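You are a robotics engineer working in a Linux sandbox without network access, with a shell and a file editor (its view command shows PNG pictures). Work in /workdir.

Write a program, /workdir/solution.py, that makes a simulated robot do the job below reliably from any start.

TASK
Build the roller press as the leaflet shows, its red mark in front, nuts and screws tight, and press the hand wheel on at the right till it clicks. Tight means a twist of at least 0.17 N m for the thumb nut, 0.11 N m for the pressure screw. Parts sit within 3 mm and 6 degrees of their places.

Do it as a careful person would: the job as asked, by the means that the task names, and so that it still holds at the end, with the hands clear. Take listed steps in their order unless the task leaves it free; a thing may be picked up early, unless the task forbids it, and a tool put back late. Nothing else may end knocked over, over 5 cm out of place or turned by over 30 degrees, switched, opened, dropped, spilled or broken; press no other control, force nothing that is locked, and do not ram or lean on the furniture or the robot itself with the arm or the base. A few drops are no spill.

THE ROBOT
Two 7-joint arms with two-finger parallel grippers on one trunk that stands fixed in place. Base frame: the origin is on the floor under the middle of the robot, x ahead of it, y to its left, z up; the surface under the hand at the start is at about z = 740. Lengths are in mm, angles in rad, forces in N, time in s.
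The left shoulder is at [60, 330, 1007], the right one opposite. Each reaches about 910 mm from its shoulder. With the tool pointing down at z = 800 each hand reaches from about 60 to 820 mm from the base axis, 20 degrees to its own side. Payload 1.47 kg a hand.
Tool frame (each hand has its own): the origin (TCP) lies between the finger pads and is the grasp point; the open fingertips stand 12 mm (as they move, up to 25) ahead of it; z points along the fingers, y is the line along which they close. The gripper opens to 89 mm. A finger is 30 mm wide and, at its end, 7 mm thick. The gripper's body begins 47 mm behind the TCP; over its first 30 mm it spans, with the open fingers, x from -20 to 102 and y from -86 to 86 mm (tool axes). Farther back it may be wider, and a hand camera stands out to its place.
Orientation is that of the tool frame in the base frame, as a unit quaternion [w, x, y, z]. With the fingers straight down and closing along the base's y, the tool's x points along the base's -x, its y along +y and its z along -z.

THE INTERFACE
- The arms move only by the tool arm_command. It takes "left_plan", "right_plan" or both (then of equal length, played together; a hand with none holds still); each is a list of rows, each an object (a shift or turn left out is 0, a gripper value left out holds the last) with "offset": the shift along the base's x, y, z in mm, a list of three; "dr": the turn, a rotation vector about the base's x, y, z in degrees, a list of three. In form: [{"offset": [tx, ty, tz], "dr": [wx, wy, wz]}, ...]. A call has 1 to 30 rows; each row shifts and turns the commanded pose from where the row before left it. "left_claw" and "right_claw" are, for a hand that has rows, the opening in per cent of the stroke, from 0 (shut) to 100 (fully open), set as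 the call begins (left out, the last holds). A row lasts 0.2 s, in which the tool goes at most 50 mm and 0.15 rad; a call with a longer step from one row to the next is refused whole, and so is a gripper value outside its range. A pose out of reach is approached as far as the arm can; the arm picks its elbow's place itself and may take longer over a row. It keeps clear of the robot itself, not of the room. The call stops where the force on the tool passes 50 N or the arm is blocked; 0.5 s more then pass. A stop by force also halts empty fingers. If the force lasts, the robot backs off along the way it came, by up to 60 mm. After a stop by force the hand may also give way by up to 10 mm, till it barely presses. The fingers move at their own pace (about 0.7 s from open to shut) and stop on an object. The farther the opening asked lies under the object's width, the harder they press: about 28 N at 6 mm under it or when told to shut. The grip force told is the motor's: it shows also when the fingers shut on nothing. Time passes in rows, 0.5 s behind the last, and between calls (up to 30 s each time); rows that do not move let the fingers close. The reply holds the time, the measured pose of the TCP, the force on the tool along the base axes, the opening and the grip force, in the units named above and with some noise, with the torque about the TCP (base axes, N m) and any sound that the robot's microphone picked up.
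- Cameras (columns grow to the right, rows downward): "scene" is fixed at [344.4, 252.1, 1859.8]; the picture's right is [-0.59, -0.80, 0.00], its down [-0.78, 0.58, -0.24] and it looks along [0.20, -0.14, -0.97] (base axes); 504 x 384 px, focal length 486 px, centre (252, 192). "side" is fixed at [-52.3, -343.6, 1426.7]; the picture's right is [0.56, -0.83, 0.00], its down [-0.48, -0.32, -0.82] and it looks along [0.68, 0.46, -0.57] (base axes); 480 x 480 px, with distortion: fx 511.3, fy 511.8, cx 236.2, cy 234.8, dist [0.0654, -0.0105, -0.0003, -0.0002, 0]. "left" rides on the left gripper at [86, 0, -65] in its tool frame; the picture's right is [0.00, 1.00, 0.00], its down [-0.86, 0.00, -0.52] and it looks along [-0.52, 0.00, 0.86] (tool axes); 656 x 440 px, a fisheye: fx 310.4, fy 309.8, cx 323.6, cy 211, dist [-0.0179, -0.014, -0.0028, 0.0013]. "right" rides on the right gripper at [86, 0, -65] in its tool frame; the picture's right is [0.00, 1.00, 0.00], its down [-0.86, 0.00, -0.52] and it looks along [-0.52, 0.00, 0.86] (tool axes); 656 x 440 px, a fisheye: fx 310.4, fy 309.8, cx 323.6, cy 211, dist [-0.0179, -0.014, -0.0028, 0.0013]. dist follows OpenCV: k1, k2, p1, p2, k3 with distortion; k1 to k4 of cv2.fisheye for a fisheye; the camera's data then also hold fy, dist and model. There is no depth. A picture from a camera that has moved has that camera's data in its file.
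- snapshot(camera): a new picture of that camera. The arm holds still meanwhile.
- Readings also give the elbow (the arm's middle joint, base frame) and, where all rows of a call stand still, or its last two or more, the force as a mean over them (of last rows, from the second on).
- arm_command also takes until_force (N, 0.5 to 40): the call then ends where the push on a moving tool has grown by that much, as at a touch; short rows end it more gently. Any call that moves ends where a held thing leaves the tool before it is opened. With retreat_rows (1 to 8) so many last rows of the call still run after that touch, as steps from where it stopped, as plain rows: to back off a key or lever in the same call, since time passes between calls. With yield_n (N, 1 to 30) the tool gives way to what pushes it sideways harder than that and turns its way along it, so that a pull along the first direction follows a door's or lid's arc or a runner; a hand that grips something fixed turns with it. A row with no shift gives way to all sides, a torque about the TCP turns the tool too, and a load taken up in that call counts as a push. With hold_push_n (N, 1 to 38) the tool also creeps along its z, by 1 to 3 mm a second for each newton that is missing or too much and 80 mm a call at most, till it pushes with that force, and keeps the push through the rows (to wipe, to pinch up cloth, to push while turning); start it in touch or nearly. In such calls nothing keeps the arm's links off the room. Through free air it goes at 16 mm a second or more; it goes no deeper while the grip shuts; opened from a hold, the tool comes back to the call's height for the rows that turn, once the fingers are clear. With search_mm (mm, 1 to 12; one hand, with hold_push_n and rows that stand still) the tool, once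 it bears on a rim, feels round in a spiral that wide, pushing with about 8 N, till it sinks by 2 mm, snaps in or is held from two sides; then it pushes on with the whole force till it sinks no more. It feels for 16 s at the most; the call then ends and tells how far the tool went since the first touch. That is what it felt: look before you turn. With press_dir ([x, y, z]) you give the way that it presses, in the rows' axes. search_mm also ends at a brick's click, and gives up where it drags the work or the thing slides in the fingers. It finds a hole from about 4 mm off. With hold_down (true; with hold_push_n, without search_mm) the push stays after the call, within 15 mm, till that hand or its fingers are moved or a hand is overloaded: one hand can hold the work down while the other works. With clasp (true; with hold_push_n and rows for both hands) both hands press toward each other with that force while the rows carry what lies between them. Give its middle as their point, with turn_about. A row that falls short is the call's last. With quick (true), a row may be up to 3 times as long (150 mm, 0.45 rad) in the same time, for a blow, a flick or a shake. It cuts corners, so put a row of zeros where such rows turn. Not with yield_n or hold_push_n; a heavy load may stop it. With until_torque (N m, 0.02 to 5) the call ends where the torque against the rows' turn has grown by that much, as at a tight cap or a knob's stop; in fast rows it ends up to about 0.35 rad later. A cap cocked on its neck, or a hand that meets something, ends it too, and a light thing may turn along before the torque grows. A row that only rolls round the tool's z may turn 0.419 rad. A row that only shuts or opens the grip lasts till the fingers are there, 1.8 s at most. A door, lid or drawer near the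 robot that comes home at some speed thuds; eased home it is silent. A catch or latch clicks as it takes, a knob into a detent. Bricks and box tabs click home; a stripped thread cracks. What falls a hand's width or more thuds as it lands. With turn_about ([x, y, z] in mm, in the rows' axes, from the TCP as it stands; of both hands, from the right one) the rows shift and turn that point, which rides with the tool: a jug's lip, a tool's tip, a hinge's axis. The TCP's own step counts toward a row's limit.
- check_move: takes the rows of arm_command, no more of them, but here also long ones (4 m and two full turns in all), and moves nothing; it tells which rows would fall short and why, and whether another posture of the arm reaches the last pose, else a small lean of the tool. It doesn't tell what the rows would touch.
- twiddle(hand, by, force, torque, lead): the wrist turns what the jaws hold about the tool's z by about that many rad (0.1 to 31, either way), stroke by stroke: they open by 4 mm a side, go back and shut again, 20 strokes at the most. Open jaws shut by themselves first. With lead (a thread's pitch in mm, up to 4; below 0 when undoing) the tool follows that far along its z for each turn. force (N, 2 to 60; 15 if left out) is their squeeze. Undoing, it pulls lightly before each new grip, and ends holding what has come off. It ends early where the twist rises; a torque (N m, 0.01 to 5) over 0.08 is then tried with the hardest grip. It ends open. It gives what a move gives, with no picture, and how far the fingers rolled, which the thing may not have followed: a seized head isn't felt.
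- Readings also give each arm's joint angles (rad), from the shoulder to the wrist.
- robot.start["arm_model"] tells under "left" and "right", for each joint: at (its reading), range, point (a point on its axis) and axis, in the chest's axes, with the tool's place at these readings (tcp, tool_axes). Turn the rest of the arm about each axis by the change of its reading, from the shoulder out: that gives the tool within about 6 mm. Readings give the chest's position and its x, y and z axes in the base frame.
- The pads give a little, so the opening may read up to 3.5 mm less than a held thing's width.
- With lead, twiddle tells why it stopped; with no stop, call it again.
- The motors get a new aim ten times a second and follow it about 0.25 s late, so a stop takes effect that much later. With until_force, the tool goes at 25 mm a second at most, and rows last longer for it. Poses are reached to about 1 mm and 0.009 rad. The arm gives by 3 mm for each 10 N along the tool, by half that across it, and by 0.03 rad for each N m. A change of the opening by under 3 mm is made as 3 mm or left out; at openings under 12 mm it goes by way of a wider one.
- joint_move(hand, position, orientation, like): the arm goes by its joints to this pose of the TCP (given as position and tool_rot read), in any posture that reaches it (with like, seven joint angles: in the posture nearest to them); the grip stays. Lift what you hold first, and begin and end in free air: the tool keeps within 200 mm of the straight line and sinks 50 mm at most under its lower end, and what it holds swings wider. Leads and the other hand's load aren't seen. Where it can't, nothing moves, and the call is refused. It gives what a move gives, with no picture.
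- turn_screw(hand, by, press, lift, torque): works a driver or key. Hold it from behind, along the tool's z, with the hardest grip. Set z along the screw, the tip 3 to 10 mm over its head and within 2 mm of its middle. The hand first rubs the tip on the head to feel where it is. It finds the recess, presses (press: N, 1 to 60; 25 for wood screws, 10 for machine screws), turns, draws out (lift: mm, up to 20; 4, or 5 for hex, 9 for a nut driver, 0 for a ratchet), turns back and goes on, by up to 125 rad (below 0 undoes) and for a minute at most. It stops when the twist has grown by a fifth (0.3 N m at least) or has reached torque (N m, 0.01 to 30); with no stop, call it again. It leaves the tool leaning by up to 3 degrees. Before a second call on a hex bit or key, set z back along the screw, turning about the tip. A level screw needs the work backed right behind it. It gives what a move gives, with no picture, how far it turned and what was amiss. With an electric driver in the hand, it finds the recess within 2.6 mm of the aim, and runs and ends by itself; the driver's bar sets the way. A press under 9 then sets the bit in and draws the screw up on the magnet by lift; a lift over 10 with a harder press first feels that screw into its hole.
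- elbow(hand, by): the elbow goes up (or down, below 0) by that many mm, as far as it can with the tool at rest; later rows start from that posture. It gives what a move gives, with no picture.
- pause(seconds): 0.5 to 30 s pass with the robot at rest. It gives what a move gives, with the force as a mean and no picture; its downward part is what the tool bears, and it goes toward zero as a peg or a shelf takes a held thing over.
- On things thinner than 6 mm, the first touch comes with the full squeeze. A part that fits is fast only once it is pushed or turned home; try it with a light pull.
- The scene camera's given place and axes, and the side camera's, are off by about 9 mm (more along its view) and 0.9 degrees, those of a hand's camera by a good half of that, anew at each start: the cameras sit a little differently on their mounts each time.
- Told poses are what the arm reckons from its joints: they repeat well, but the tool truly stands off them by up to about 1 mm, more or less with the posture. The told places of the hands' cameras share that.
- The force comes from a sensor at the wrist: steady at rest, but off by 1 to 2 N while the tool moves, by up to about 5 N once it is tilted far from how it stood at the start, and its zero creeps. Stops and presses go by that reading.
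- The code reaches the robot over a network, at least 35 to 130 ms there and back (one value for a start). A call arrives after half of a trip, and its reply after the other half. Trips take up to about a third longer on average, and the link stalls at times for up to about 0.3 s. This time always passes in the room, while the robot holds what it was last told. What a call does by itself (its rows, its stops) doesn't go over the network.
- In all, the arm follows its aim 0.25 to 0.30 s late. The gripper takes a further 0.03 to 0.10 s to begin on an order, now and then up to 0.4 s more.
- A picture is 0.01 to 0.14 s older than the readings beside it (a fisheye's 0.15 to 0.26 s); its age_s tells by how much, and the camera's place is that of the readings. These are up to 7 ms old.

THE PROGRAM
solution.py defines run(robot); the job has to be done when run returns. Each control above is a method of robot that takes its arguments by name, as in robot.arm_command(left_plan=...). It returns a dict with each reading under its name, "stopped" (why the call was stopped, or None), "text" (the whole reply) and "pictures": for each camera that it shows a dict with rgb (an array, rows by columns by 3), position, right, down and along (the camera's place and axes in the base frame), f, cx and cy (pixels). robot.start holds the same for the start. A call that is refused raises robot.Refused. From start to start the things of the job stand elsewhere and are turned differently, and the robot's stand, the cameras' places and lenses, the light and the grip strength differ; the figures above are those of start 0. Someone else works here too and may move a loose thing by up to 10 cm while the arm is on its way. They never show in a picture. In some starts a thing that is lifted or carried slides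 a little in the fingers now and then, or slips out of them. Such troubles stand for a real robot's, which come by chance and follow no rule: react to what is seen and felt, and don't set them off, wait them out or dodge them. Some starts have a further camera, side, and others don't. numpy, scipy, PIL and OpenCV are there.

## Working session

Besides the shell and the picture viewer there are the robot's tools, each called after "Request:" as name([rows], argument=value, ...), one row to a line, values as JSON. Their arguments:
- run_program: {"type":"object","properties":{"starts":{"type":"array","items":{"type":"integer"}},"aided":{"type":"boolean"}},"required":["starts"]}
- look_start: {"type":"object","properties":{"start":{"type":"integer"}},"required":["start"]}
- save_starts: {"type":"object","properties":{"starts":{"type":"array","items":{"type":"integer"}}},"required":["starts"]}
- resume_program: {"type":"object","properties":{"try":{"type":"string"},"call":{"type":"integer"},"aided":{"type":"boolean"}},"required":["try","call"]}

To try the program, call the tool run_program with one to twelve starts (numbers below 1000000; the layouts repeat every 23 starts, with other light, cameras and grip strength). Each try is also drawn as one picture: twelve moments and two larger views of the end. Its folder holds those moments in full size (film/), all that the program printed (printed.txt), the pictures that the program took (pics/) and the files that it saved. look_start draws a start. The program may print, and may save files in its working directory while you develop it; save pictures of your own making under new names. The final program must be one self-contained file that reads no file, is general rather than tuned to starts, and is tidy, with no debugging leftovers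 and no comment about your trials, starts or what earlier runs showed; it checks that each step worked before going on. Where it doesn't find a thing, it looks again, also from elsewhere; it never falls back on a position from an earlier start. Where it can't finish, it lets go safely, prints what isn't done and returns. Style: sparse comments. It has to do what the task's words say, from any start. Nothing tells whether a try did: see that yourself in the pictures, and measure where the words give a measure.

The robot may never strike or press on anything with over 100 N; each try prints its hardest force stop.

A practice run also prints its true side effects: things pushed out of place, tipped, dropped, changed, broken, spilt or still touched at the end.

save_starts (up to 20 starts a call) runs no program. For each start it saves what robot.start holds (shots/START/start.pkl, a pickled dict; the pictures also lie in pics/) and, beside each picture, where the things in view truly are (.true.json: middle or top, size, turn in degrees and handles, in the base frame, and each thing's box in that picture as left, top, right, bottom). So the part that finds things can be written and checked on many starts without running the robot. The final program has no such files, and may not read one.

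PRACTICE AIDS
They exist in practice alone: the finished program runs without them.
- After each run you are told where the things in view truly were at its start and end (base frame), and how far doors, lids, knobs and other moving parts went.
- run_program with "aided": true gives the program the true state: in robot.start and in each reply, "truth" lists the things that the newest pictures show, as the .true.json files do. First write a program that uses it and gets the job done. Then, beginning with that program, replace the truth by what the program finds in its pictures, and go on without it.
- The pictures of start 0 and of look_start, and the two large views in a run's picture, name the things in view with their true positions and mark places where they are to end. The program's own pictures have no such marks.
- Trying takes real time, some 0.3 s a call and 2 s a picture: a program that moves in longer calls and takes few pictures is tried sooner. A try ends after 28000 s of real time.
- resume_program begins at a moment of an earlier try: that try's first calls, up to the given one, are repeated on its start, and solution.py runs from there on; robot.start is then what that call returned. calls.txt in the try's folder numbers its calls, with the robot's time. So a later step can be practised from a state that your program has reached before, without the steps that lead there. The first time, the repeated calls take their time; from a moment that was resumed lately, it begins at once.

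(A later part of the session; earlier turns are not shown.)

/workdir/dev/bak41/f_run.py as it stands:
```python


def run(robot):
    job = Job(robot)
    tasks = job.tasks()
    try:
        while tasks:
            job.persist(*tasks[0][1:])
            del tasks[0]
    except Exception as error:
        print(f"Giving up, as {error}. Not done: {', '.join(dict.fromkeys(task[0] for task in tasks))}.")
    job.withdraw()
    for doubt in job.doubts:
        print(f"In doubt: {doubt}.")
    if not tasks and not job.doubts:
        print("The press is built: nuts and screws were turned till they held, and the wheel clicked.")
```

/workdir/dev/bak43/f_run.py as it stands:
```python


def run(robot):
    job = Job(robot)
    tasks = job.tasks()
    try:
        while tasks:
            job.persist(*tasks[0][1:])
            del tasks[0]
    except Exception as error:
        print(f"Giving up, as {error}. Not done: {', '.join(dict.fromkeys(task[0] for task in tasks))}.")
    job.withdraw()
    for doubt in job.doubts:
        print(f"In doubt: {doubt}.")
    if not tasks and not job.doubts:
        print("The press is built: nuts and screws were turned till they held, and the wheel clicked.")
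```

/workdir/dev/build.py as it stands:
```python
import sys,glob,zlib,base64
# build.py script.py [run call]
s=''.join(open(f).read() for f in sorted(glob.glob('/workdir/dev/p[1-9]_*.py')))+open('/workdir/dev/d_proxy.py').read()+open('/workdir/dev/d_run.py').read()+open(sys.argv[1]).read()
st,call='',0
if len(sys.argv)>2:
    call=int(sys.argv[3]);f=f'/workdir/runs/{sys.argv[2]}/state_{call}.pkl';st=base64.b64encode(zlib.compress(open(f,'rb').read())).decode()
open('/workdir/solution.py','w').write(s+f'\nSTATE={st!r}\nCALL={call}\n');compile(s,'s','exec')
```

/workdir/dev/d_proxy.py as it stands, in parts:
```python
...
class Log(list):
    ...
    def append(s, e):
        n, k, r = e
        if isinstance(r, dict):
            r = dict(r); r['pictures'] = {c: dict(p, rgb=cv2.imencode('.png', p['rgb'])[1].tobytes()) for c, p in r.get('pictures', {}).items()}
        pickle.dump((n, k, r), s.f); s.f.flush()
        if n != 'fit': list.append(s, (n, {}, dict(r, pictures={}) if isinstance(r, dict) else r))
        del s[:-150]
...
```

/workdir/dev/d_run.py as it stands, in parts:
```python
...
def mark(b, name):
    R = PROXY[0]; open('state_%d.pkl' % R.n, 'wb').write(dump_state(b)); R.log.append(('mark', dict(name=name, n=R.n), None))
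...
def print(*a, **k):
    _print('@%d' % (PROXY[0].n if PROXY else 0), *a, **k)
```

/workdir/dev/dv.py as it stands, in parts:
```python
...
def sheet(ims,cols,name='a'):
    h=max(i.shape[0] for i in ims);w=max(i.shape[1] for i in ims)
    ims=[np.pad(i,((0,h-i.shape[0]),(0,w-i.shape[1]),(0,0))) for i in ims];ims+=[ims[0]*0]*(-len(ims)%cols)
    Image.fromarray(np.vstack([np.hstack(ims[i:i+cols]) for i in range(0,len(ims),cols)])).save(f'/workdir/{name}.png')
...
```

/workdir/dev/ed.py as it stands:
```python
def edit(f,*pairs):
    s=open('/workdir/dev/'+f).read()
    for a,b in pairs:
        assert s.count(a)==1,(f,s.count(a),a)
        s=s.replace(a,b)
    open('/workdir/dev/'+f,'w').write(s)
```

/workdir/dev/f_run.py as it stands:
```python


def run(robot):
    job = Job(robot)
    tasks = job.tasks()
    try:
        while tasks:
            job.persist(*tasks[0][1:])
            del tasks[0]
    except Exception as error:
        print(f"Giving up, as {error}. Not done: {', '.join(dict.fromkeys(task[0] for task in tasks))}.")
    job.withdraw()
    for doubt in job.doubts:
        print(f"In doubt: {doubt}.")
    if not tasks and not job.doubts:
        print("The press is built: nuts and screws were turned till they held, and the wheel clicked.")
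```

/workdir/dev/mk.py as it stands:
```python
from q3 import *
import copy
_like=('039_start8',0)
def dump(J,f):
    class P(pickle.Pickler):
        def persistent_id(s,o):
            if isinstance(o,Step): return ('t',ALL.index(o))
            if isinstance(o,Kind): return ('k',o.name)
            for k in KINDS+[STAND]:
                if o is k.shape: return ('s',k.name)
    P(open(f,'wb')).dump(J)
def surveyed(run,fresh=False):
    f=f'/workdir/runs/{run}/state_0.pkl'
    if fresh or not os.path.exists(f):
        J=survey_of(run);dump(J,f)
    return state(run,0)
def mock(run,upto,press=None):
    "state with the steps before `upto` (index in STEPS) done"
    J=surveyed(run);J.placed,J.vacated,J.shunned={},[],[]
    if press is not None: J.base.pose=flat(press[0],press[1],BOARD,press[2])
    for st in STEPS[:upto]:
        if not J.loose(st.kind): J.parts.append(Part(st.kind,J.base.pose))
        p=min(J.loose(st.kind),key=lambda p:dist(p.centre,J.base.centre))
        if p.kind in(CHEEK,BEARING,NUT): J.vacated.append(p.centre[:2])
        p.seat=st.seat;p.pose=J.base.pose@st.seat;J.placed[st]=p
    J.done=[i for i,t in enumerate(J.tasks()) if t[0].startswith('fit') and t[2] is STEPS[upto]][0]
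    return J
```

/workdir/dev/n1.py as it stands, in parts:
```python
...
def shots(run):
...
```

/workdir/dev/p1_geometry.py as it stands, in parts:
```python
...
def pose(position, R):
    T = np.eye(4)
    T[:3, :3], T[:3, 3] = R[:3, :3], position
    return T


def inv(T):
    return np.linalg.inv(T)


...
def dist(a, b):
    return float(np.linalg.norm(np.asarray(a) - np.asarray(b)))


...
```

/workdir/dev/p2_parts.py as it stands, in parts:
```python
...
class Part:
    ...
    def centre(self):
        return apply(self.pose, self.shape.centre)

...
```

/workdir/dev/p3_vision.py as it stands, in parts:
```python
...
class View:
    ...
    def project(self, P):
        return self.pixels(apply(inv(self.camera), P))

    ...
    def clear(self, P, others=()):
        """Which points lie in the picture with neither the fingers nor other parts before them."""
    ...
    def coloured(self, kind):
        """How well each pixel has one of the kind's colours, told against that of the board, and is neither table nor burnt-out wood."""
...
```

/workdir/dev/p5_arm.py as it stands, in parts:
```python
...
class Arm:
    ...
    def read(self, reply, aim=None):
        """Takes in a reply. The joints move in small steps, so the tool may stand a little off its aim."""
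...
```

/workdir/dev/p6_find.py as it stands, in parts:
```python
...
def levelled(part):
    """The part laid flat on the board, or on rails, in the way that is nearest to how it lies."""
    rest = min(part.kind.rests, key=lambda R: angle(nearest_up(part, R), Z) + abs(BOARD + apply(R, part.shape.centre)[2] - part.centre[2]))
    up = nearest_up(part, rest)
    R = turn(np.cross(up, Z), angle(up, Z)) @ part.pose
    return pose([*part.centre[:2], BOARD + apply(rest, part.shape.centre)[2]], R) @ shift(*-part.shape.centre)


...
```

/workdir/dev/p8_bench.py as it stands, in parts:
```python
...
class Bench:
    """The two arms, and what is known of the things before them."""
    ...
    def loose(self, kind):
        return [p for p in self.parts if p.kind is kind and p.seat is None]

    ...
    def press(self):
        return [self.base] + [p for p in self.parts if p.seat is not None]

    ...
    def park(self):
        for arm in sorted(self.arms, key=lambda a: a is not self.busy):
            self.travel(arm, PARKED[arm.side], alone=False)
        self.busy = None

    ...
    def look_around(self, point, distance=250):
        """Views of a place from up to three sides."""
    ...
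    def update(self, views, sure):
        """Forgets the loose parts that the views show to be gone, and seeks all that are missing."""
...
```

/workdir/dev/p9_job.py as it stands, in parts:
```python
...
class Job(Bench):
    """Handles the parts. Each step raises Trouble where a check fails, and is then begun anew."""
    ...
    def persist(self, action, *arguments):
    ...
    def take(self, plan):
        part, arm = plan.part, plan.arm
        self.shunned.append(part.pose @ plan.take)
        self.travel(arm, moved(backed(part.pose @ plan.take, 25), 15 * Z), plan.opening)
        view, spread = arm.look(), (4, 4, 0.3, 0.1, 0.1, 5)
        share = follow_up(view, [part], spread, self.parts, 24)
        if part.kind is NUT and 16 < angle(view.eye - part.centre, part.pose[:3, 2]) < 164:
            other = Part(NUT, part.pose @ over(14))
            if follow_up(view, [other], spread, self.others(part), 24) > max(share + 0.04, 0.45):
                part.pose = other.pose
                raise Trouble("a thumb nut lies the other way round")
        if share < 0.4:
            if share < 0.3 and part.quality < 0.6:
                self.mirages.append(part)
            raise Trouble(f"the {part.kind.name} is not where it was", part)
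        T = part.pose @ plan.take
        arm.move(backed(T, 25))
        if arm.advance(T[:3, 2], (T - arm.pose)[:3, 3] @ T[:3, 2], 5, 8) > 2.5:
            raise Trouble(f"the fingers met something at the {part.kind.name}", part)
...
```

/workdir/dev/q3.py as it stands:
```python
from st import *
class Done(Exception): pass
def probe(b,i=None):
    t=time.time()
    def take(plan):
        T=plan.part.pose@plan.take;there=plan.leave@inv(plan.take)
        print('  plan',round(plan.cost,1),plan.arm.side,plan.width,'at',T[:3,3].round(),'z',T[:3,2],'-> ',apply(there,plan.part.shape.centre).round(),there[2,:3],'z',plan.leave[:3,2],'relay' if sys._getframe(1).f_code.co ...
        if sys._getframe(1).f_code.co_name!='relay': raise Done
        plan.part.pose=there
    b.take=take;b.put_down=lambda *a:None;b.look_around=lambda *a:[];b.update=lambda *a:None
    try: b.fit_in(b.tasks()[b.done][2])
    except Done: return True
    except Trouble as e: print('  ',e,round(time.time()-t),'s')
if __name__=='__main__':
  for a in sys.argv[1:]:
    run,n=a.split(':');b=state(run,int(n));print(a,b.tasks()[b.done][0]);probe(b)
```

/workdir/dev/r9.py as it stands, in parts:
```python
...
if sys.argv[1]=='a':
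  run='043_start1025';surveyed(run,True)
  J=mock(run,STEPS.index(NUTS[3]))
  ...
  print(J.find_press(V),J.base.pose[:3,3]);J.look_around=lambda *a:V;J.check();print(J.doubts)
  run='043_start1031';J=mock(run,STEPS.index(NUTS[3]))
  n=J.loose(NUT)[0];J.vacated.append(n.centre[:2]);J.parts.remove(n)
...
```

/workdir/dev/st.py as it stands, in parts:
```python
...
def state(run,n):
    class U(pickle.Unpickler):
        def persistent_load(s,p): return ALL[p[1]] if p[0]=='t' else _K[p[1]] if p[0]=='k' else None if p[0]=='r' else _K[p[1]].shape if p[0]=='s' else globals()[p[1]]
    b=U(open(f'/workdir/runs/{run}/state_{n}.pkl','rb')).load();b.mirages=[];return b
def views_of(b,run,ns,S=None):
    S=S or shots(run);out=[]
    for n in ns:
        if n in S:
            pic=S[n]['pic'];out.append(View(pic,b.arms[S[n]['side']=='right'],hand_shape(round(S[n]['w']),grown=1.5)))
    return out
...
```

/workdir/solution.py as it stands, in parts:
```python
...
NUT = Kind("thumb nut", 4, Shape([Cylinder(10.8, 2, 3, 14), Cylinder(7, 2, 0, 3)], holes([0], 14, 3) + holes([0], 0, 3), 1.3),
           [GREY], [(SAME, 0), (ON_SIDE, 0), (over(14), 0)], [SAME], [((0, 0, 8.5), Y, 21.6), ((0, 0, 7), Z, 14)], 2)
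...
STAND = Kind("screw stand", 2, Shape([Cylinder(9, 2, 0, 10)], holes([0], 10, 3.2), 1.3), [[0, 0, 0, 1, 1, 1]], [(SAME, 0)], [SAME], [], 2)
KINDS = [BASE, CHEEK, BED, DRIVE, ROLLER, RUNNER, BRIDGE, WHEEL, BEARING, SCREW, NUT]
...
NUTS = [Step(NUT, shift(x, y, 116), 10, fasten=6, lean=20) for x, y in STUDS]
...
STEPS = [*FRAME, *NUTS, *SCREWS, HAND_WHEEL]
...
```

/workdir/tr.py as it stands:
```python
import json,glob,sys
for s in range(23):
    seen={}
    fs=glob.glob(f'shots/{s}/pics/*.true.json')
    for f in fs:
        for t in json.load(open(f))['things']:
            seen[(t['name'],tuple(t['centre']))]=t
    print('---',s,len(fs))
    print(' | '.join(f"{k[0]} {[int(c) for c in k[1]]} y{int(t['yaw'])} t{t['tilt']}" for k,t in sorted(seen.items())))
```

```bash
cd /workdir/dev && python - <<'E'
from ed import edit
edit('p9_job.py',('''                part.pose = other.pose
''','''                part.pose = levelled(other) if abs((levelled(other) - other.pose)[2, 3]) < 2 else other.pose
'''))
edit('mk.py',('''            for k in KINDS+[STAND]:''','''            if isinstance(o,type) and globals().get(o.__name__) is o and o.__module__==Bench.__module__: return ('c',o.__name__)
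            for k in KINDS+[STAND]:'''))
E
cat > s7.py <<'E'
STOP = 24
_take = Job.take
def take(self, plan):
    print('take', plan.arm.side, plan.part.kind.name, plan.part.centre.round(), round(plan.cost, 1), plan.part.pose[:3, 2].round(1), '->', (plan.leave @ inv(plan.take))[:3, 2].round(1), 'drop', plan.drop)
    return _take(self, plan)
Job.take = take
def script(b, R):
    for a in b.arms: a.robot = R; a.held = None; a.bias = np.zeros(3); a.read(R.start)
    b.busy = None; b.doubts = []
    b.update(b.look_around(b.hint), 0.5)
    tasks = b.tasks()
    for i in range(b.done, b.done + b.more):
        b.done = i; mark(b, '%d %s' % (i, tasks[i][0])); b.persist(*tasks[i][1:])
    b.done = i + 1; mark(b, 'end'); b.park(); print(b.doubts)
E
cat > r10.py <<'E'
from mk import *
for run,n,hint in(('043_start1025',512,(555,-105,760)),('043_start1031',604,(580,-94,760))):
  J=mock(run,STEPS.index(NUTS[3]));p=J.loose(NUT)[0];J.vacated.append(p.centre[:2]);J.parts.remove(p);J.hint=hint;J.more=2
  dump(J,f'/workdir/runs/{run}/state_{n}.pkl')
E
python r10.py && tail -1 ../runs/043_start1025/calls.txt ../runs/043_start1031/calls.txt 2>/dev/null; python build.py s7.py 043_start1025 512
```

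```text
(no output)
```

Request:
resume_program(try="043_start1025", call=512)

```text
start 1025: the program ran to its end; ended at 3270 s after 441 calls; force stops 0; side effects: none; picture: runs/044_start1025/film.png
truly, at the start (base frame, mm): press base middle [609.0, 16.0, 809.0], turned -92.0 degrees; bed roller middle [767.0, -175.0, 762.0], turned -180.0 degrees; drive roller middle [832.0, -188.0, 762.0], turned -180.0 degrees; side cheek middle [760.0, 165.0, 792.0], turned -90.0 degrees; thin runner middle [708.0, -175.0, 754.0], turned -180.0 degrees; brass bearing middle [604.0, 180.0, 758.0], turned -40.0 degrees; brass bearing middle [593.0, 306.0, 758.0], turned -90.0 degrees; red bridge middle [700.0, -310.0, 757.0], turned -90.0 degrees; side cheek middle [760.0, 227.0, 792.0], turned -90.0 degrees; thin runner middle [658.0, -175.0, 754.0], turned -180.0 degrees; brass bearing middle [592.0, 253.0, 758.0], turned 31.0 degrees; brass bearing middle [593.0, 374.0, 758.0], turned -90.0 degrees; red bridge middle [700.0, -365.0, 757.0], turned -90.0 degrees; sliding bed middle [761.0, 378.0, 765.0], turned 76.0 degrees; thumb nut middle [590.0, -95.0, 753.0], turned -90.0 degrees; thumb nut middle [590.0, -148.0, 753.0], turned -90.0 degrees
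truly, at the end (base frame, mm): press base middle [609.0, 16.0, 809.0], turned -92.0 degrees; bed roller middle [609.0, 16.0, 787.0], turned 178.0 degrees; drive roller middle [608.0, 5.0, 825.0], turned 178.0 degrees; side cheek middle [611.0, 80.0, 806.0], turned 88.0 degrees; thin runner middle [539.0, 19.0, 795.0], turned 178.0 degrees; brass bearing middle [607.0, -46.0, 782.0], turned -92.0 degrees; brass bearing middle [607.0, -46.0, 830.0], turned 88.0 degrees; red bridge middle [607.0, -46.0, 857.0], turned 88.0 degrees; side cheek middle [607.0, -46.0, 806.0], turned -92.0 degrees; thin runner middle [679.0, 15.0, 795.0], turned 178.0 degrees; brass bearing middle [611.0, 79.0, 782.0], turned 88.0 degrees; brass bearing middle [611.0, 80.0, 830.0], turned -92.0 degrees; red bridge middle [611.0, 79.0, 857.0], turned 88.0 degrees; sliding bed middle [612.0, 16.0, 814.0], turned 88.0 degrees; thumb nut middle [578.0, -46.0, 869.0], turned 172.0 degrees; thumb nut middle [640.0, 78.0, 869.0], turned 29.0 degrees
@519 take left thumb nut [ 553. -107.  754.] 1.3 [0.  0.1 1. ] -> [0. 0. 1.] drop 0.0
@522 Looking again, as a thumb nut lies the other way round.
@534 take left thumb nut [ 553. -107.  753.] 9.0 [-0. -0. -1.] -> [ 0.7 -0.7  0. ] drop 10
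@550 Looking again, as the thumb nut slipped out of the fingers.
@587 take left thumb nut [448.  61. 751.] 0.8 [ 1.   0.  -0.1] -> [-1.  0.  0.] drop 0
@591 Looking again, as the thumb nut is not where it was.
@673 Looking again, as no thumb nut was found.
@755 Looking again, as no thumb nut was found.
@837 Looking again, as no thumb nut was found.
@894 take right thumb nut [ 593. -208.  757.] 8.3 [ 0.6 -0.8 -0. ] -> [ 0. -0.  1.] drop 12
@917 take right thumb nut [ 588. -150.  753.] 0.3 [-0.  0.  1.] -> [0. 0. 1.] drop 0.0
@953 []
@953 real 1844 cpu 475 MB 236
```

```bash
cd /workdir/dev && python tr.py 044_start1025 534 566 | cut -c1-200; python tr.py 044_start1025 894 918 | cut -c1-200; cat > r11.py <<'E'
from mk import *
run='044_start1025';b=state(run,953);S=shots(run);ims=[];P=np.array([593,-208,757.])
for n in sorted(S):
    if not 545<n<900: continue
    v=views_of(b,run,[n],S)[0]
    if v.clear(P[None],b.press()).all() and dist(v.eye,P)<420:
        c=v.project(P);im=cv2.resize(cv2.getRectSubPix(v.rgb,(50,50),(float(c[0]),float(c[1]))),None,fx=4,fy=4,interpolation=cv2.INTER_CUBIC)
        m=cv2.resize(cv2.getRectSubPix(v.coloured(NUT).astype('f4'),(50,50),(float(c[0]),float(c[1]))),(60,60));im[-60:,-60:]=(m*255)[...,None]
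        cv2.putText(im,'%d %d'%(n,dist(v.eye,P)),(4,18),0,.55,(0,255,255),2);ims.append(im)
print(len(ims));sheet(ims[:14]+ims[-10:],6)
E
python r11.py
```

```text
     find_press base 0.60/5924 0.05 0.08 -0.35 0.00 0.00 0.02
     update hand wheel 0.72/364 0.10 -0.10 -0.00 0.00 -0.00 0.01
535 r 15  | 400.1 -478.4 1021.5 w88.8 F -1 0 0 M -0.06 -0.07 -0.02
536 l 30 claw=40.1 | 525.7 -99.4 888.4 w35.5 F -0 -1 0 M 0.00 0.04 0.11
537 l 7 claw=40.1 | 529.6 -120.6 808.4 w35.5 F -0 -1 1 M -0.03 0.03 0.12
     follow_up thumb nut 0.77/153 3.50 2.64 0.23 -0.00 0.00 0.00
539 l 1  | 533.3 -119.2 794.1 w35.5 F -0 -1 1 M -0.05 0.02 0.08
540 l 6 until_f=8 | 549.8 -108.8 775.3 w35.5 F -0 -1 0 M 0.00 0.00 0.12
541 l 1 claw=15.3 | 549.7 -108.9 775.4 w22.0 F -0 -0 0 M -0.03 0.01 0.10
542 l 4  | 549.8 -109.1 800.0 w22.0 F -0 -1 0 M -0.02 0.03 0.12
543 l 30  | 571.3 -186.5 817.9 w22.0 F -1 -1 -0 M 0.08 -0.05 0.21
544 l 2  | 571.7 -186.8 795.6 w22.0 F -1 -1 0 M 0.11 -0.02 0.21
     find_held thumb nut 0.55/75 -0.33 0.02 -0.10 0.01 0.12 -0.01
546 l 2  | 571.7 -186.1 781.1 w22.0 F -2 -1 -1 M 0.07 -0.13 0.24
547 l 1  | 573.4 -187.4 781.3 w22.0 F -1 -1 0 M 0.09 -0.08 0.22
548 l 1  | 573.1 -185.9 781.2 w22.0 F -1 -1 -0 M 0.10 -0.08 0.22
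549 l 1  | 573.1 -186.0 781.2 w22.0 F -1 -1 -0 M 0.10 -0.07 0.22
550 l 9 until_f=4 | 574.2 -185.8 775.8 w13.2 F -1 -1 0 M 0.08 -0.07 0.20 row 4 
551 l 4  | 574.1 -186.4 777.1 w13.2 F -2 -1 0 M 0.10 -0.10 0.23
552 l 3  | 560.9 -173.9 793.9 w13.2 F -1 -1 0 M 0.14 -0.08 0.24
553 r 4  | 400.6 -478.3 1021.3 w88.8 F -1 0 0 M -0.05 -0.13 -0.02
554 l 24  | 399.7 480.7 1019.2 w13.2 F -1 -1 -0 M 0.13 -0.07 0.05
555 r 6  | 400.9 -479.1 1020.5 w88.8 F -1 0 0 M -0.04 -0.11 -0.02
556 r joint  | 399.9 -479.5 1019.1 w88.8 F -1 -0 0 M -0.01 -0.13 -0.02
557 r 23 claw=100.0 | 594.2 -218.7 938.7 w88.8 F -1 0 0 M -0.04 -0.15 -0.04
559 r 24 claw=100.0 | 573.0 -196.5 938.5 w88.8 F -1 0 0 M -0.02 -0.11 -0.01
561 r 24 claw=100.0 | 603.7 -190.2 939.1 w88.8 F -1 -0 0 M 0.01 -0.12 -0.01
     find_press base 0.67/4296 0.17 0.42 -0.10 0.08 -0.08 -0.06
     update hand wheel 0.76/364 -0.91 -0.24 -0.00 0.00 -0.00 -0.15
563 r 23  | 402.3 -480.2 1021.7 w88.8 F -1 0 0 M -0.04 -0.12 -0.02
564 l 6  | 399.2 480.3 1019.0 w13.2 F -1 -1 0 M 0.07 -0.09 0.05
565 l joint  | 399.6 480.3 1019.9 w13.2 F -1 -1 0 M 0.08 -0.09 0.05
566 l 10 claw=100.0 | 582.3 457.4 982.4 w88.8 F -1 -1 0 M 0.04 -0.07 0.06
     find_press base 0.59/14541 0.03 0.01 -0.11 0.02 -0.04 0.01
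     update hand wheel 0.69/96 0.46 3.30 0.00 0.00 0.00 4.80
895 r 30 claw=40.1 | 602.9 -227.3 847.9 w36.0 F -1 0 0 M -0.04 -0.12 -0.08
896 r 9 claw=40.1 | 613.2 -231.9 810.3 w36.0 F -1 -0 -0 M 0.00 -0.08 -0.08
     follow_up thumb nut 0.73/113 0.41 0.10 0.00 0.01 0.00 -0.36
898 r 1  | 614.1 -232.1 795.3 w36.0 F -1 -0 0 M -0.01 -0.08 -0.08
899 r 6 until_f=8 | 601.9 -216.4 776.0 w36.0 F -1 -0 0 M -0.02 -0.07 -0.08
900 r 1 claw=15.3 | 602.0 -217.4 776.4 w21.5 F -1 -0 0 M -0.01 -0.08 -0.07
901 r 4  | 602.0 -217.8 800.4 w21.5 F -1 -0 -0 M -0.02 -0.10 -0.09
902 r 23  | 571.2 -148.2 795.8 w21.5 F -1 -0 -0 M -0.02 -0.07 0.00
     find_held thumb nut 0.66/72 -0.86 0.03 -0.24 -0.05 0.28 0.05
904 r 2  | 570.6 -149.1 780.8 w21.5 F -1 -0 -0
905 r 1  | 570.6 -149.0 780.8 w21.5 F -1 -0 -0 M -0.02 -0.07 -0.01
906 r 1  | 569.6 -149.2 780.6 w21.5 F -1 -0 -0 M -0.03 -0.06 0.00
907 r 9 until_f=4 | 570.0 -148.9 773.8 w21.5 F -1 0 1 M -0.03 -0.06 0.00 row 6 
908 r 7 until_f=4 | 570.2 -148.8 773.8 w21.5 F -1 -0 0 M -0.01 -0.06 0.01 row 2 
909 r 1 claw=32.1 | 570.2 -148.8 773.8 w28.8 F -1 0 0 M -0.03 -0.09 -0.01
910 r 4  | 549.5 -149.2 793.6 w28.8 F -1 0 0 M -0.04 -0.06 -0.01
911 r 2  | 549.4 -149.0 823.3 w28.8 F -1 -0 0 M -0.01 -0.08 0.00
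912 r 13 claw=100.0 | 598.1 -148.8 964.1 w88.8 F -1 -0 0 M 0.00 -0.12 -0.02
914 r 24 claw=100.0 | 580.8 -163.8 925.8 w88.8 F -1 0 0 M -0.05 -0.14 -0.03
916 r 24 claw=100.0 | 581.0 -133.4 925.6 w88.8 F -1 -0 0 M -0.01 -0.12 0.01
     find_press base 0.64/5568 -0.27 0.38 -0.41 -0.09 -0.02 -0.06
     update hand wheel 0.76/365 -0.01 1.14 -0.00 0.00 -0.00 -0.23
918 r 14  | 400.7 -478.9 1020.8 w88.8 F -1 -0 0 M -0.02 -0.12 -0.01Traceback (most recent call last):
  File "/workdir/dev/r11.py", line 2, in <module>
    run='044_start1025';b=state(run,953);S=shots(run);ims=[];P=np.array([593,-208,757.])
                          ~~~~~^^^^^^^^^
  File "/workdir/dev/st.py", line 7, in state
    b=U(open(f'/workdir/runs/{run}/state_{n}.pkl','rb')).load();b.mirages=[];return b
        ~~~~^^^^^^^^^^^^^^^^^^^^^^^^^^^^^^^^^^^^^^^^^^^
FileNotFoundError: [Errno 2] No such file or directory: '/workdir/runs/044_start1025/state_953.pkl'
```

View /workdir/a.png

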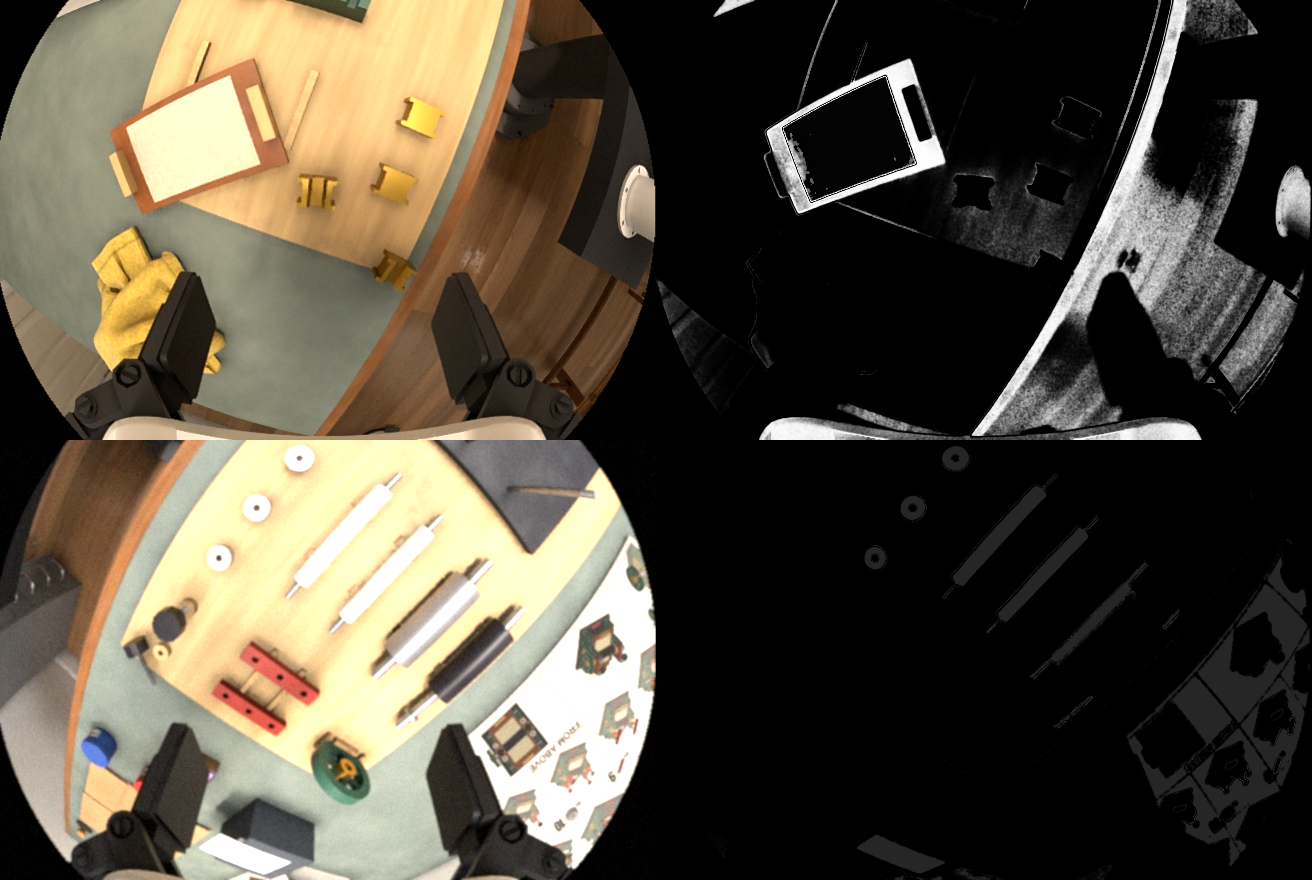

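```bash
cd /workdir/dev && ls && wc -l p*.py f_run.py && ls ../runs | tail -30 && ls ../runs/044_start1025 | head -30
```

```text
bak37
bak39
bak41
bak43
build.py
c1.py
c1020.pkl
d_fine.py
d_proxy.py
d_run.py
d_survey.py
dims.json
dv.py
ed.py
f_run.py
final.py
final_v1.py
final_v2.py
g1.py
geo.py
k1.py
lay0.pkl
lay12.pkl
lay13.pkl
lay19.pkl
lay5.pkl
lay6.pkl
lay8.pkl
lay9.pkl
leaf.py
lib0.py
m1.py
m1025.pkl
m2.py
meas.py
mk.py
n1.py
n10.py
n2.py
n3.py
n4.py
n5.py
n6.py
n7.py
n8.py
n9.py
o1.txt
o2.txt
old
ov.py
p1_geometry.py
p2_parts.py
p3_vision.py
p4_kin.py
p5_arm.py
p6_find.py
p7_plan.py
p8_bench.py
p9_job.py
pl.py
prof
q1.py
q2.py
q3.py
q4.py
q5.py
q6.py
q7.py
q8.py
q9.py
r1.py
r10.py
r11.py
r2.py
r3.py
r4.py
r5.py
r6.py
r7.py
r8.py
r9.py
s1.py
s2.py
s3.py
s4.py
s5.py
s6.py
s7.py
sb.py
sb2.py
shapes.py
st.py
stats.pkl
sv0.pkl
sv12.pkl
sv13.pkl
sv19.pkl
sv5.pkl
sv6.pkl
sv8.pkl
sv9.pkl
t1.py
t10.py
t11.py
t12.py
t13.py
t2.py
t3.py
t4.py
t5.py
t6.py
t7.py
t8.py
t9.py
tr.py
   194 p1_geometry.py
   131 p2_parts.py
   285 p3_vision.py
    55 p4_kin.py
   167 p5_arm.py
   212 p6_find.py
   262 p7_plan.py
   184 p8_bench.py
   526 p9_job.py
    11 pl.py
    16 f_run.py
  2043 total
039_start17
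039_start18
039_start19
039_start5
039_start6
039_start8
039_start9
040_start18
041_start1013
041_start1014
041_start1015
041_start1016
041_start1017
041_start1018
041_start1019
041_start1020
041_start1021
041_start1022
042_start14
043_start1023
043_start1024
043_start1025
043_start1026
043_start1027
043_start1028
043_start1029
043_start1030
043_start1031
043_start1032
044_start1025
calls.txt
film
film.png
log.pkl
pics
printed.txt
solution.py
state_519.pkl
state_941.pkl
state_951.pkl
```

```bash
cd /workdir/dev && cat p6_find.py
```

```text
# ---------------------------------------------------------------- finding things

WOOD_OVER_TABLE = np.array([0.21, -0.21, 0.28])
GRID = np.stack(np.meshgrid(np.arange(250, 1100, 4.0), np.arange(-700, 900, 4.0), indexing="ij"), -1)


def on_level(view, uv, z):
    rays = view.rays(uv)
    return view.eye + rays * ((z - view.eye[2]) / np.minimum(rays[..., 2:], -0.05))


def from_above(view, image, z):
    """An image laid out on the level z over GRID; nan where the view does not show it well."""
    P = np.dstack([GRID, np.full(GRID.shape[:2], z)])
    uv = view.project(P)
    free = view.sample(uv, view.fingers) == 0
    good = view.inside(uv) & free & (np.linalg.norm(P - view.eye, axis=2) < 1.5 * (view.eye[2] - z) + 30)
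    values = view.sample(uv, image)
    values[~good] = np.nan
    return values


def learn_colours(arm, views):
    """The tints of table and board in one camera. Where the board is burnt out, the table tells its tint."""
    tints = np.array([from_above(v, v.tint, BOARD) for v in views]).reshape(-1, 3)
    warm = tints[(abs(tints[:, 0] - 0.17) < 0.2) & (abs(tints[:, 1] + 0.42) < 0.25)]
    arm.wood = np.median(warm[warm[:, 2] > np.percentile(warm[:, 2], 30)], 0)
    arm.table = np.median(tints[np.all(abs(tints - arm.wood - [-0.14, 0.2, -0.35]) < [0.17, 0.14, 0.45], 1)], 0)
    if arm.wood[0] + arm.wood[2] > np.log(BURNT) - 0.1:
        arm.wood = np.where((arm.wood - arm.table) / WOOD_OVER_TABLE < 0.85, arm.table + WOOD_OVER_TABLE, arm.wood)


def find_board(views):
    """The frame in which the board's rectangle takes in the most wood and the least table."""
    def woodiness(view):
        wood, table = (np.all(abs(view.off(c)) < [0.08, 0.12, 0.7], -1) for c in (view.arm.wood, view.arm.table))
        return from_above(view, np.float32(wood) - np.float32(table), BOARD)

    for arm in {v.arm for v in views}:
        learn_colours(arm, [v for v in views if v.arm is arm])
    maps = np.array([woodiness(v) for v in views])
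    evidence, best = np.nansum(maps, 0) / (np.isfinite(maps).sum(0) + 0.5), (-np.inf, None)
    for yaw in np.arange(-15, 15.1, 0.5):
        points = apply(turn(Z, yaw), np.insert(GRID - GRID.mean((0, 1)), 2, 0, 2))[..., :2] + GRID.mean((0, 1))
        turned = ndimage.map_coordinates(evidence, np.moveaxis(points - GRID[0, 0], 2, 0) / 4, order=1)
        score = ndimage.gaussian_filter(ndimage.uniform_filter(turned, HALF // 2 | 1, mode="constant"), 1)
        if score.max() > best[0]:
            best = score.max(), flat(*points.reshape(-1, 2)[score.argmax()], BOARD, yaw)
    return best[1]


def colour_share(views, part, others):
    hits = total = 0
    for view in views:
        if view.faces(part):
            v, u = np.nonzero(view.silhouette(part.shape, part.pose))
            uv = np.c_[u, v][::max(1, len(u) // 150)]
            points = view.eye + view.rays(uv) * (dist(view.eye, part.centre) - 0.3 * part.shape.radius)
            u, v = uv[view.clear(points, [o for o in others if o is not part])].T
            hits, total = hits + view.coloured(part.kind)[v, u].sum(), total + len(u)
    return hits / max(total, 1)


def settle(part, views, others, reaches=(4, 3, 2, 2)):
    """Refines a resting part's pose, as lying flat unless the pictures tell otherwise, and rates it."""
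    share, _ = fit(views, [part], LEVEL, others, reaches)
    if len([v for v in views if v.faces(part)]) > 1 and share > 0.2:
        free = Part(part.kind, part.pose)
        free_share, _ = fit(views, [free], LOOSE, [o for o in others if o is not part], (8, 6, 4, 3, 2, 2))
        if free_share > share + 0.08:
            share, part.pose, part.level = free_share, free.pose, False
    part.quality = share * min(1, 0.2 + 1.3 * colour_share(views, part, others))
    return part


def lying(kind, rest, spot, yaw, level=BOARD):
    return flat(*spot, level, yaw) @ shift(*-apply(rest, kind.shape.centre)[:2]) @ rest


def guesses(kind, view, spot, reach, keep, level=BOARD):
    """The best fitting ways for a part to lie near a spot."""
    found = []
    for rest in kind.rests:
        tried = []
        for yaw in np.arange(0, kind.period(rest), 7.5 if kind.shape.radius > 40 else 15):
            part = Part(kind, lying(kind, rest, spot, yaw, level))
            if not view.inside(view.project(part.centre), -30):
                continue
            score, by = view.best_shift(part, int(reach * view.data["f"] / dist(view.eye, part.centre)) + 2)
            part.pose = moved(part.pose, on_level(view, view.project(part.centre) + by, part.centre[2]) - part.centre)
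            tried.append((score, part))
        scores = np.array([t[0] for t in tried])
        found += [t for t, s, a, b in zip(tried, scores, np.roll(scores, 1), np.roll(scores, -1)) if s >= max(a, b)]
    found.sort(key=lambda t: -t[0])
    return [part for score, part in found[:keep] if score > max(0.25, 0.65 * found[0][0])]


def overlap(a, b):
    return dist(a.centre, b.centre) < a.shape.radius + b.shape.radius and min(
        p.shape.depth(apply(inv(p.pose) @ q.pose, np.vstack([q.shape.skin, q.shape.core]))).min()
        for p, q in ((a, b), (b, a))) < -2


def clearest(views, point, radius, others):
    ring = ring_points(point, 2, radius, radius / 2)[0]
    return max(views, key=lambda v: v.clear(ring, others).mean() * (v.eye[2] - point[2]) / dist(v.eye, point) ** 1.5)


def levelled(part):
    """The part laid flat on the board, or on rails, in the way that is nearest to how it lies."""
    rest = min(part.kind.rests, key=lambda R: angle(nearest_up(part, R), Z) + abs(BOARD + apply(R, part.shape.centre)[2] - part.centre[2]))
    up = nearest_up(part, rest)
    R = turn(np.cross(up, Z), angle(up, Z)) @ part.pose
    return pose([*part.centre[:2], BOARD + apply(rest, part.shape.centre)[2]], R) @ shift(*-part.shape.centre)


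def nearest_up(part, rest):
    """Where the direction points now that is up when the part lies in that way."""
    kind = part.kind
    if kind.round_axis is None:
        return max(((part.pose @ twin)[:3, :3] @ rest[2, :3] for twin in kind.twins), key=lambda up: up[2])
    axis, rise = part.pose[:3, kind.round_axis], rest[2, kind.round_axis]
    across = unit(Z - axis * axis[2]) * np.sqrt(max(1 - rise ** 2, 0))
    return max((across + rise * (part.pose @ twin)[:3, kind.round_axis] for twin in kind.twins), key=lambda up: up[2])


def hunt(kind, count, views, known, area, alone=False, level=BOARD):
    """Finds up to count further parts of a kind in an area of GRID. alone: each is fitted in its clearest view only."""
    if count < 1:
        return []
    z = level + apply(kind.rests[0], kind.shape.centre)[2] * (0.2 if kind is BASE else 1)
    maps = [from_above(v, v.coloured(kind) * (v.strange(known) ** 2 if level > BOARD else np.where(v.covered(known), np.nan, 1)), z)
            for v in views]
    evidence = np.nansum(maps, 0) / (np.isfinite(maps).sum(0) + 0.7)
    near, wide = (ndimage.gaussian_filter(evidence, kind.shape.radius / a) for a in (12, 4))
    evidence = (near - 0.8 * wide) * area
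    reach, found, pool = 10 + 0.35 * kind.shape.radius, [], []
    for _ in range(count + 5):
        if evidence.max() < 0.03:
            break
        spot = GRID.reshape(-1, 2)[evidence.argmax()]
        evidence[np.linalg.norm(GRID - spot, axis=2) < reach] = 0
        view = clearest(views, np.r_[spot, z], kind.shape.radius, known)
        for part in guesses(kind, view, spot, reach, 8 if kind is BEARING else 4, level):
            fit([view], [part], LEVEL, known, (7, 5, 3))
            pool.append(settle(part, [view] if alone else views, known + found))
        best = max(pool, key=lambda p: p.quality, default=None)
        if best and best.quality > kind.sure and not any(overlap(best, p) for p in known + found):
            found.append(best)
            cells = np.linalg.norm(GRID - best.centre[:2], axis=2) < kind.shape.radius + 20
            evidence[cells] *= best.shape.depth(apply(inv(best.pose), np.insert(GRID[cells], 2, z, 1))) > 12
        pool = [p for p in pool if not any(overlap(p, o) for o in known + found)]
        if len(found) == count:
            return found
    for part in sorted(pool, key=lambda p: -p.quality):
        if len(found) < count and part.quality > 0.6 * kind.sure and not any(overlap(part, p) for p in found):
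            found.append(part)
    return found


def find_stands(screws, views, known):
    """The little stands of the screws: under those that stand, and near those that lie."""
    stands = []
    for screw in screws:
        if screw.pose[2, 2] > 0.9:
            stands.append(Part(STAND, shift(*screw.pose[:2, 3], BOARD)))
            continue
        found = []
        for spot in screw.centre[:2] + list(itertools.product(range(-60, 61, 20), repeat=2)):
            view = clearest(views, np.r_[spot, BOARD + 10], 9, known)
            for stand in guesses(STAND, view, spot, 12, 1):
                share, _ = fit(views, [stand], LEVEL, known, (4, 3, 2, 2))
                if share > 0.35 and not any(overlap(stand, p) for p in known if p is not screw):
                    found.append((share, stand))
        stands += [max(found, key=lambda f: f[0])[1]] if found else []
    return stands


def follow_up(view, parts, spread, others, reach):
    """Fits parts that may lie up to about reach pixels from where they are expected."""
    first = [p.pose for p in parts]
    share, _ = fit([view], parts, spread, others)
    if share < 0.6:
        trials = [Part(p.kind, T) for p, T in zip(parts, first)]
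        centre = trials[0].centre
        by = on_level(view, view.project(centre) + view.best_shift(trials[0], reach)[1], centre[2]) - centre
        for trial in trials:
            trial.pose = moved(trial.pose, by)
        other_share, _ = fit([view], trials, spread, [o for o in others if o not in parts])
        if other_share > share + 0.05:
            share = other_share
            for part, trial in zip(parts, trials):
                part.pose = trial.pose
    return share


def within(frame, half, margin=0):
    """The cells of GRID in a rectangle."""
    return np.all(abs((GRID - frame[:2, 3]) @ frame[:2, :2]) < np.add(half, margin), -1)


def face_mark(base, views):
    """Turns the base's frame so that its mark lies on the red."""
    mark = np.array([(-85, y, 14) for y in range(-18, 19, 6)])

    def redness(T):
        P = apply(T, mark)
        return sum((v.sample(v.project(P), v.coloured(BRIDGE)) * v.clear(P)).sum() for v in views)

    base.pose = max(base.pose, base.pose @ HALF_TURN, key=redness)
```

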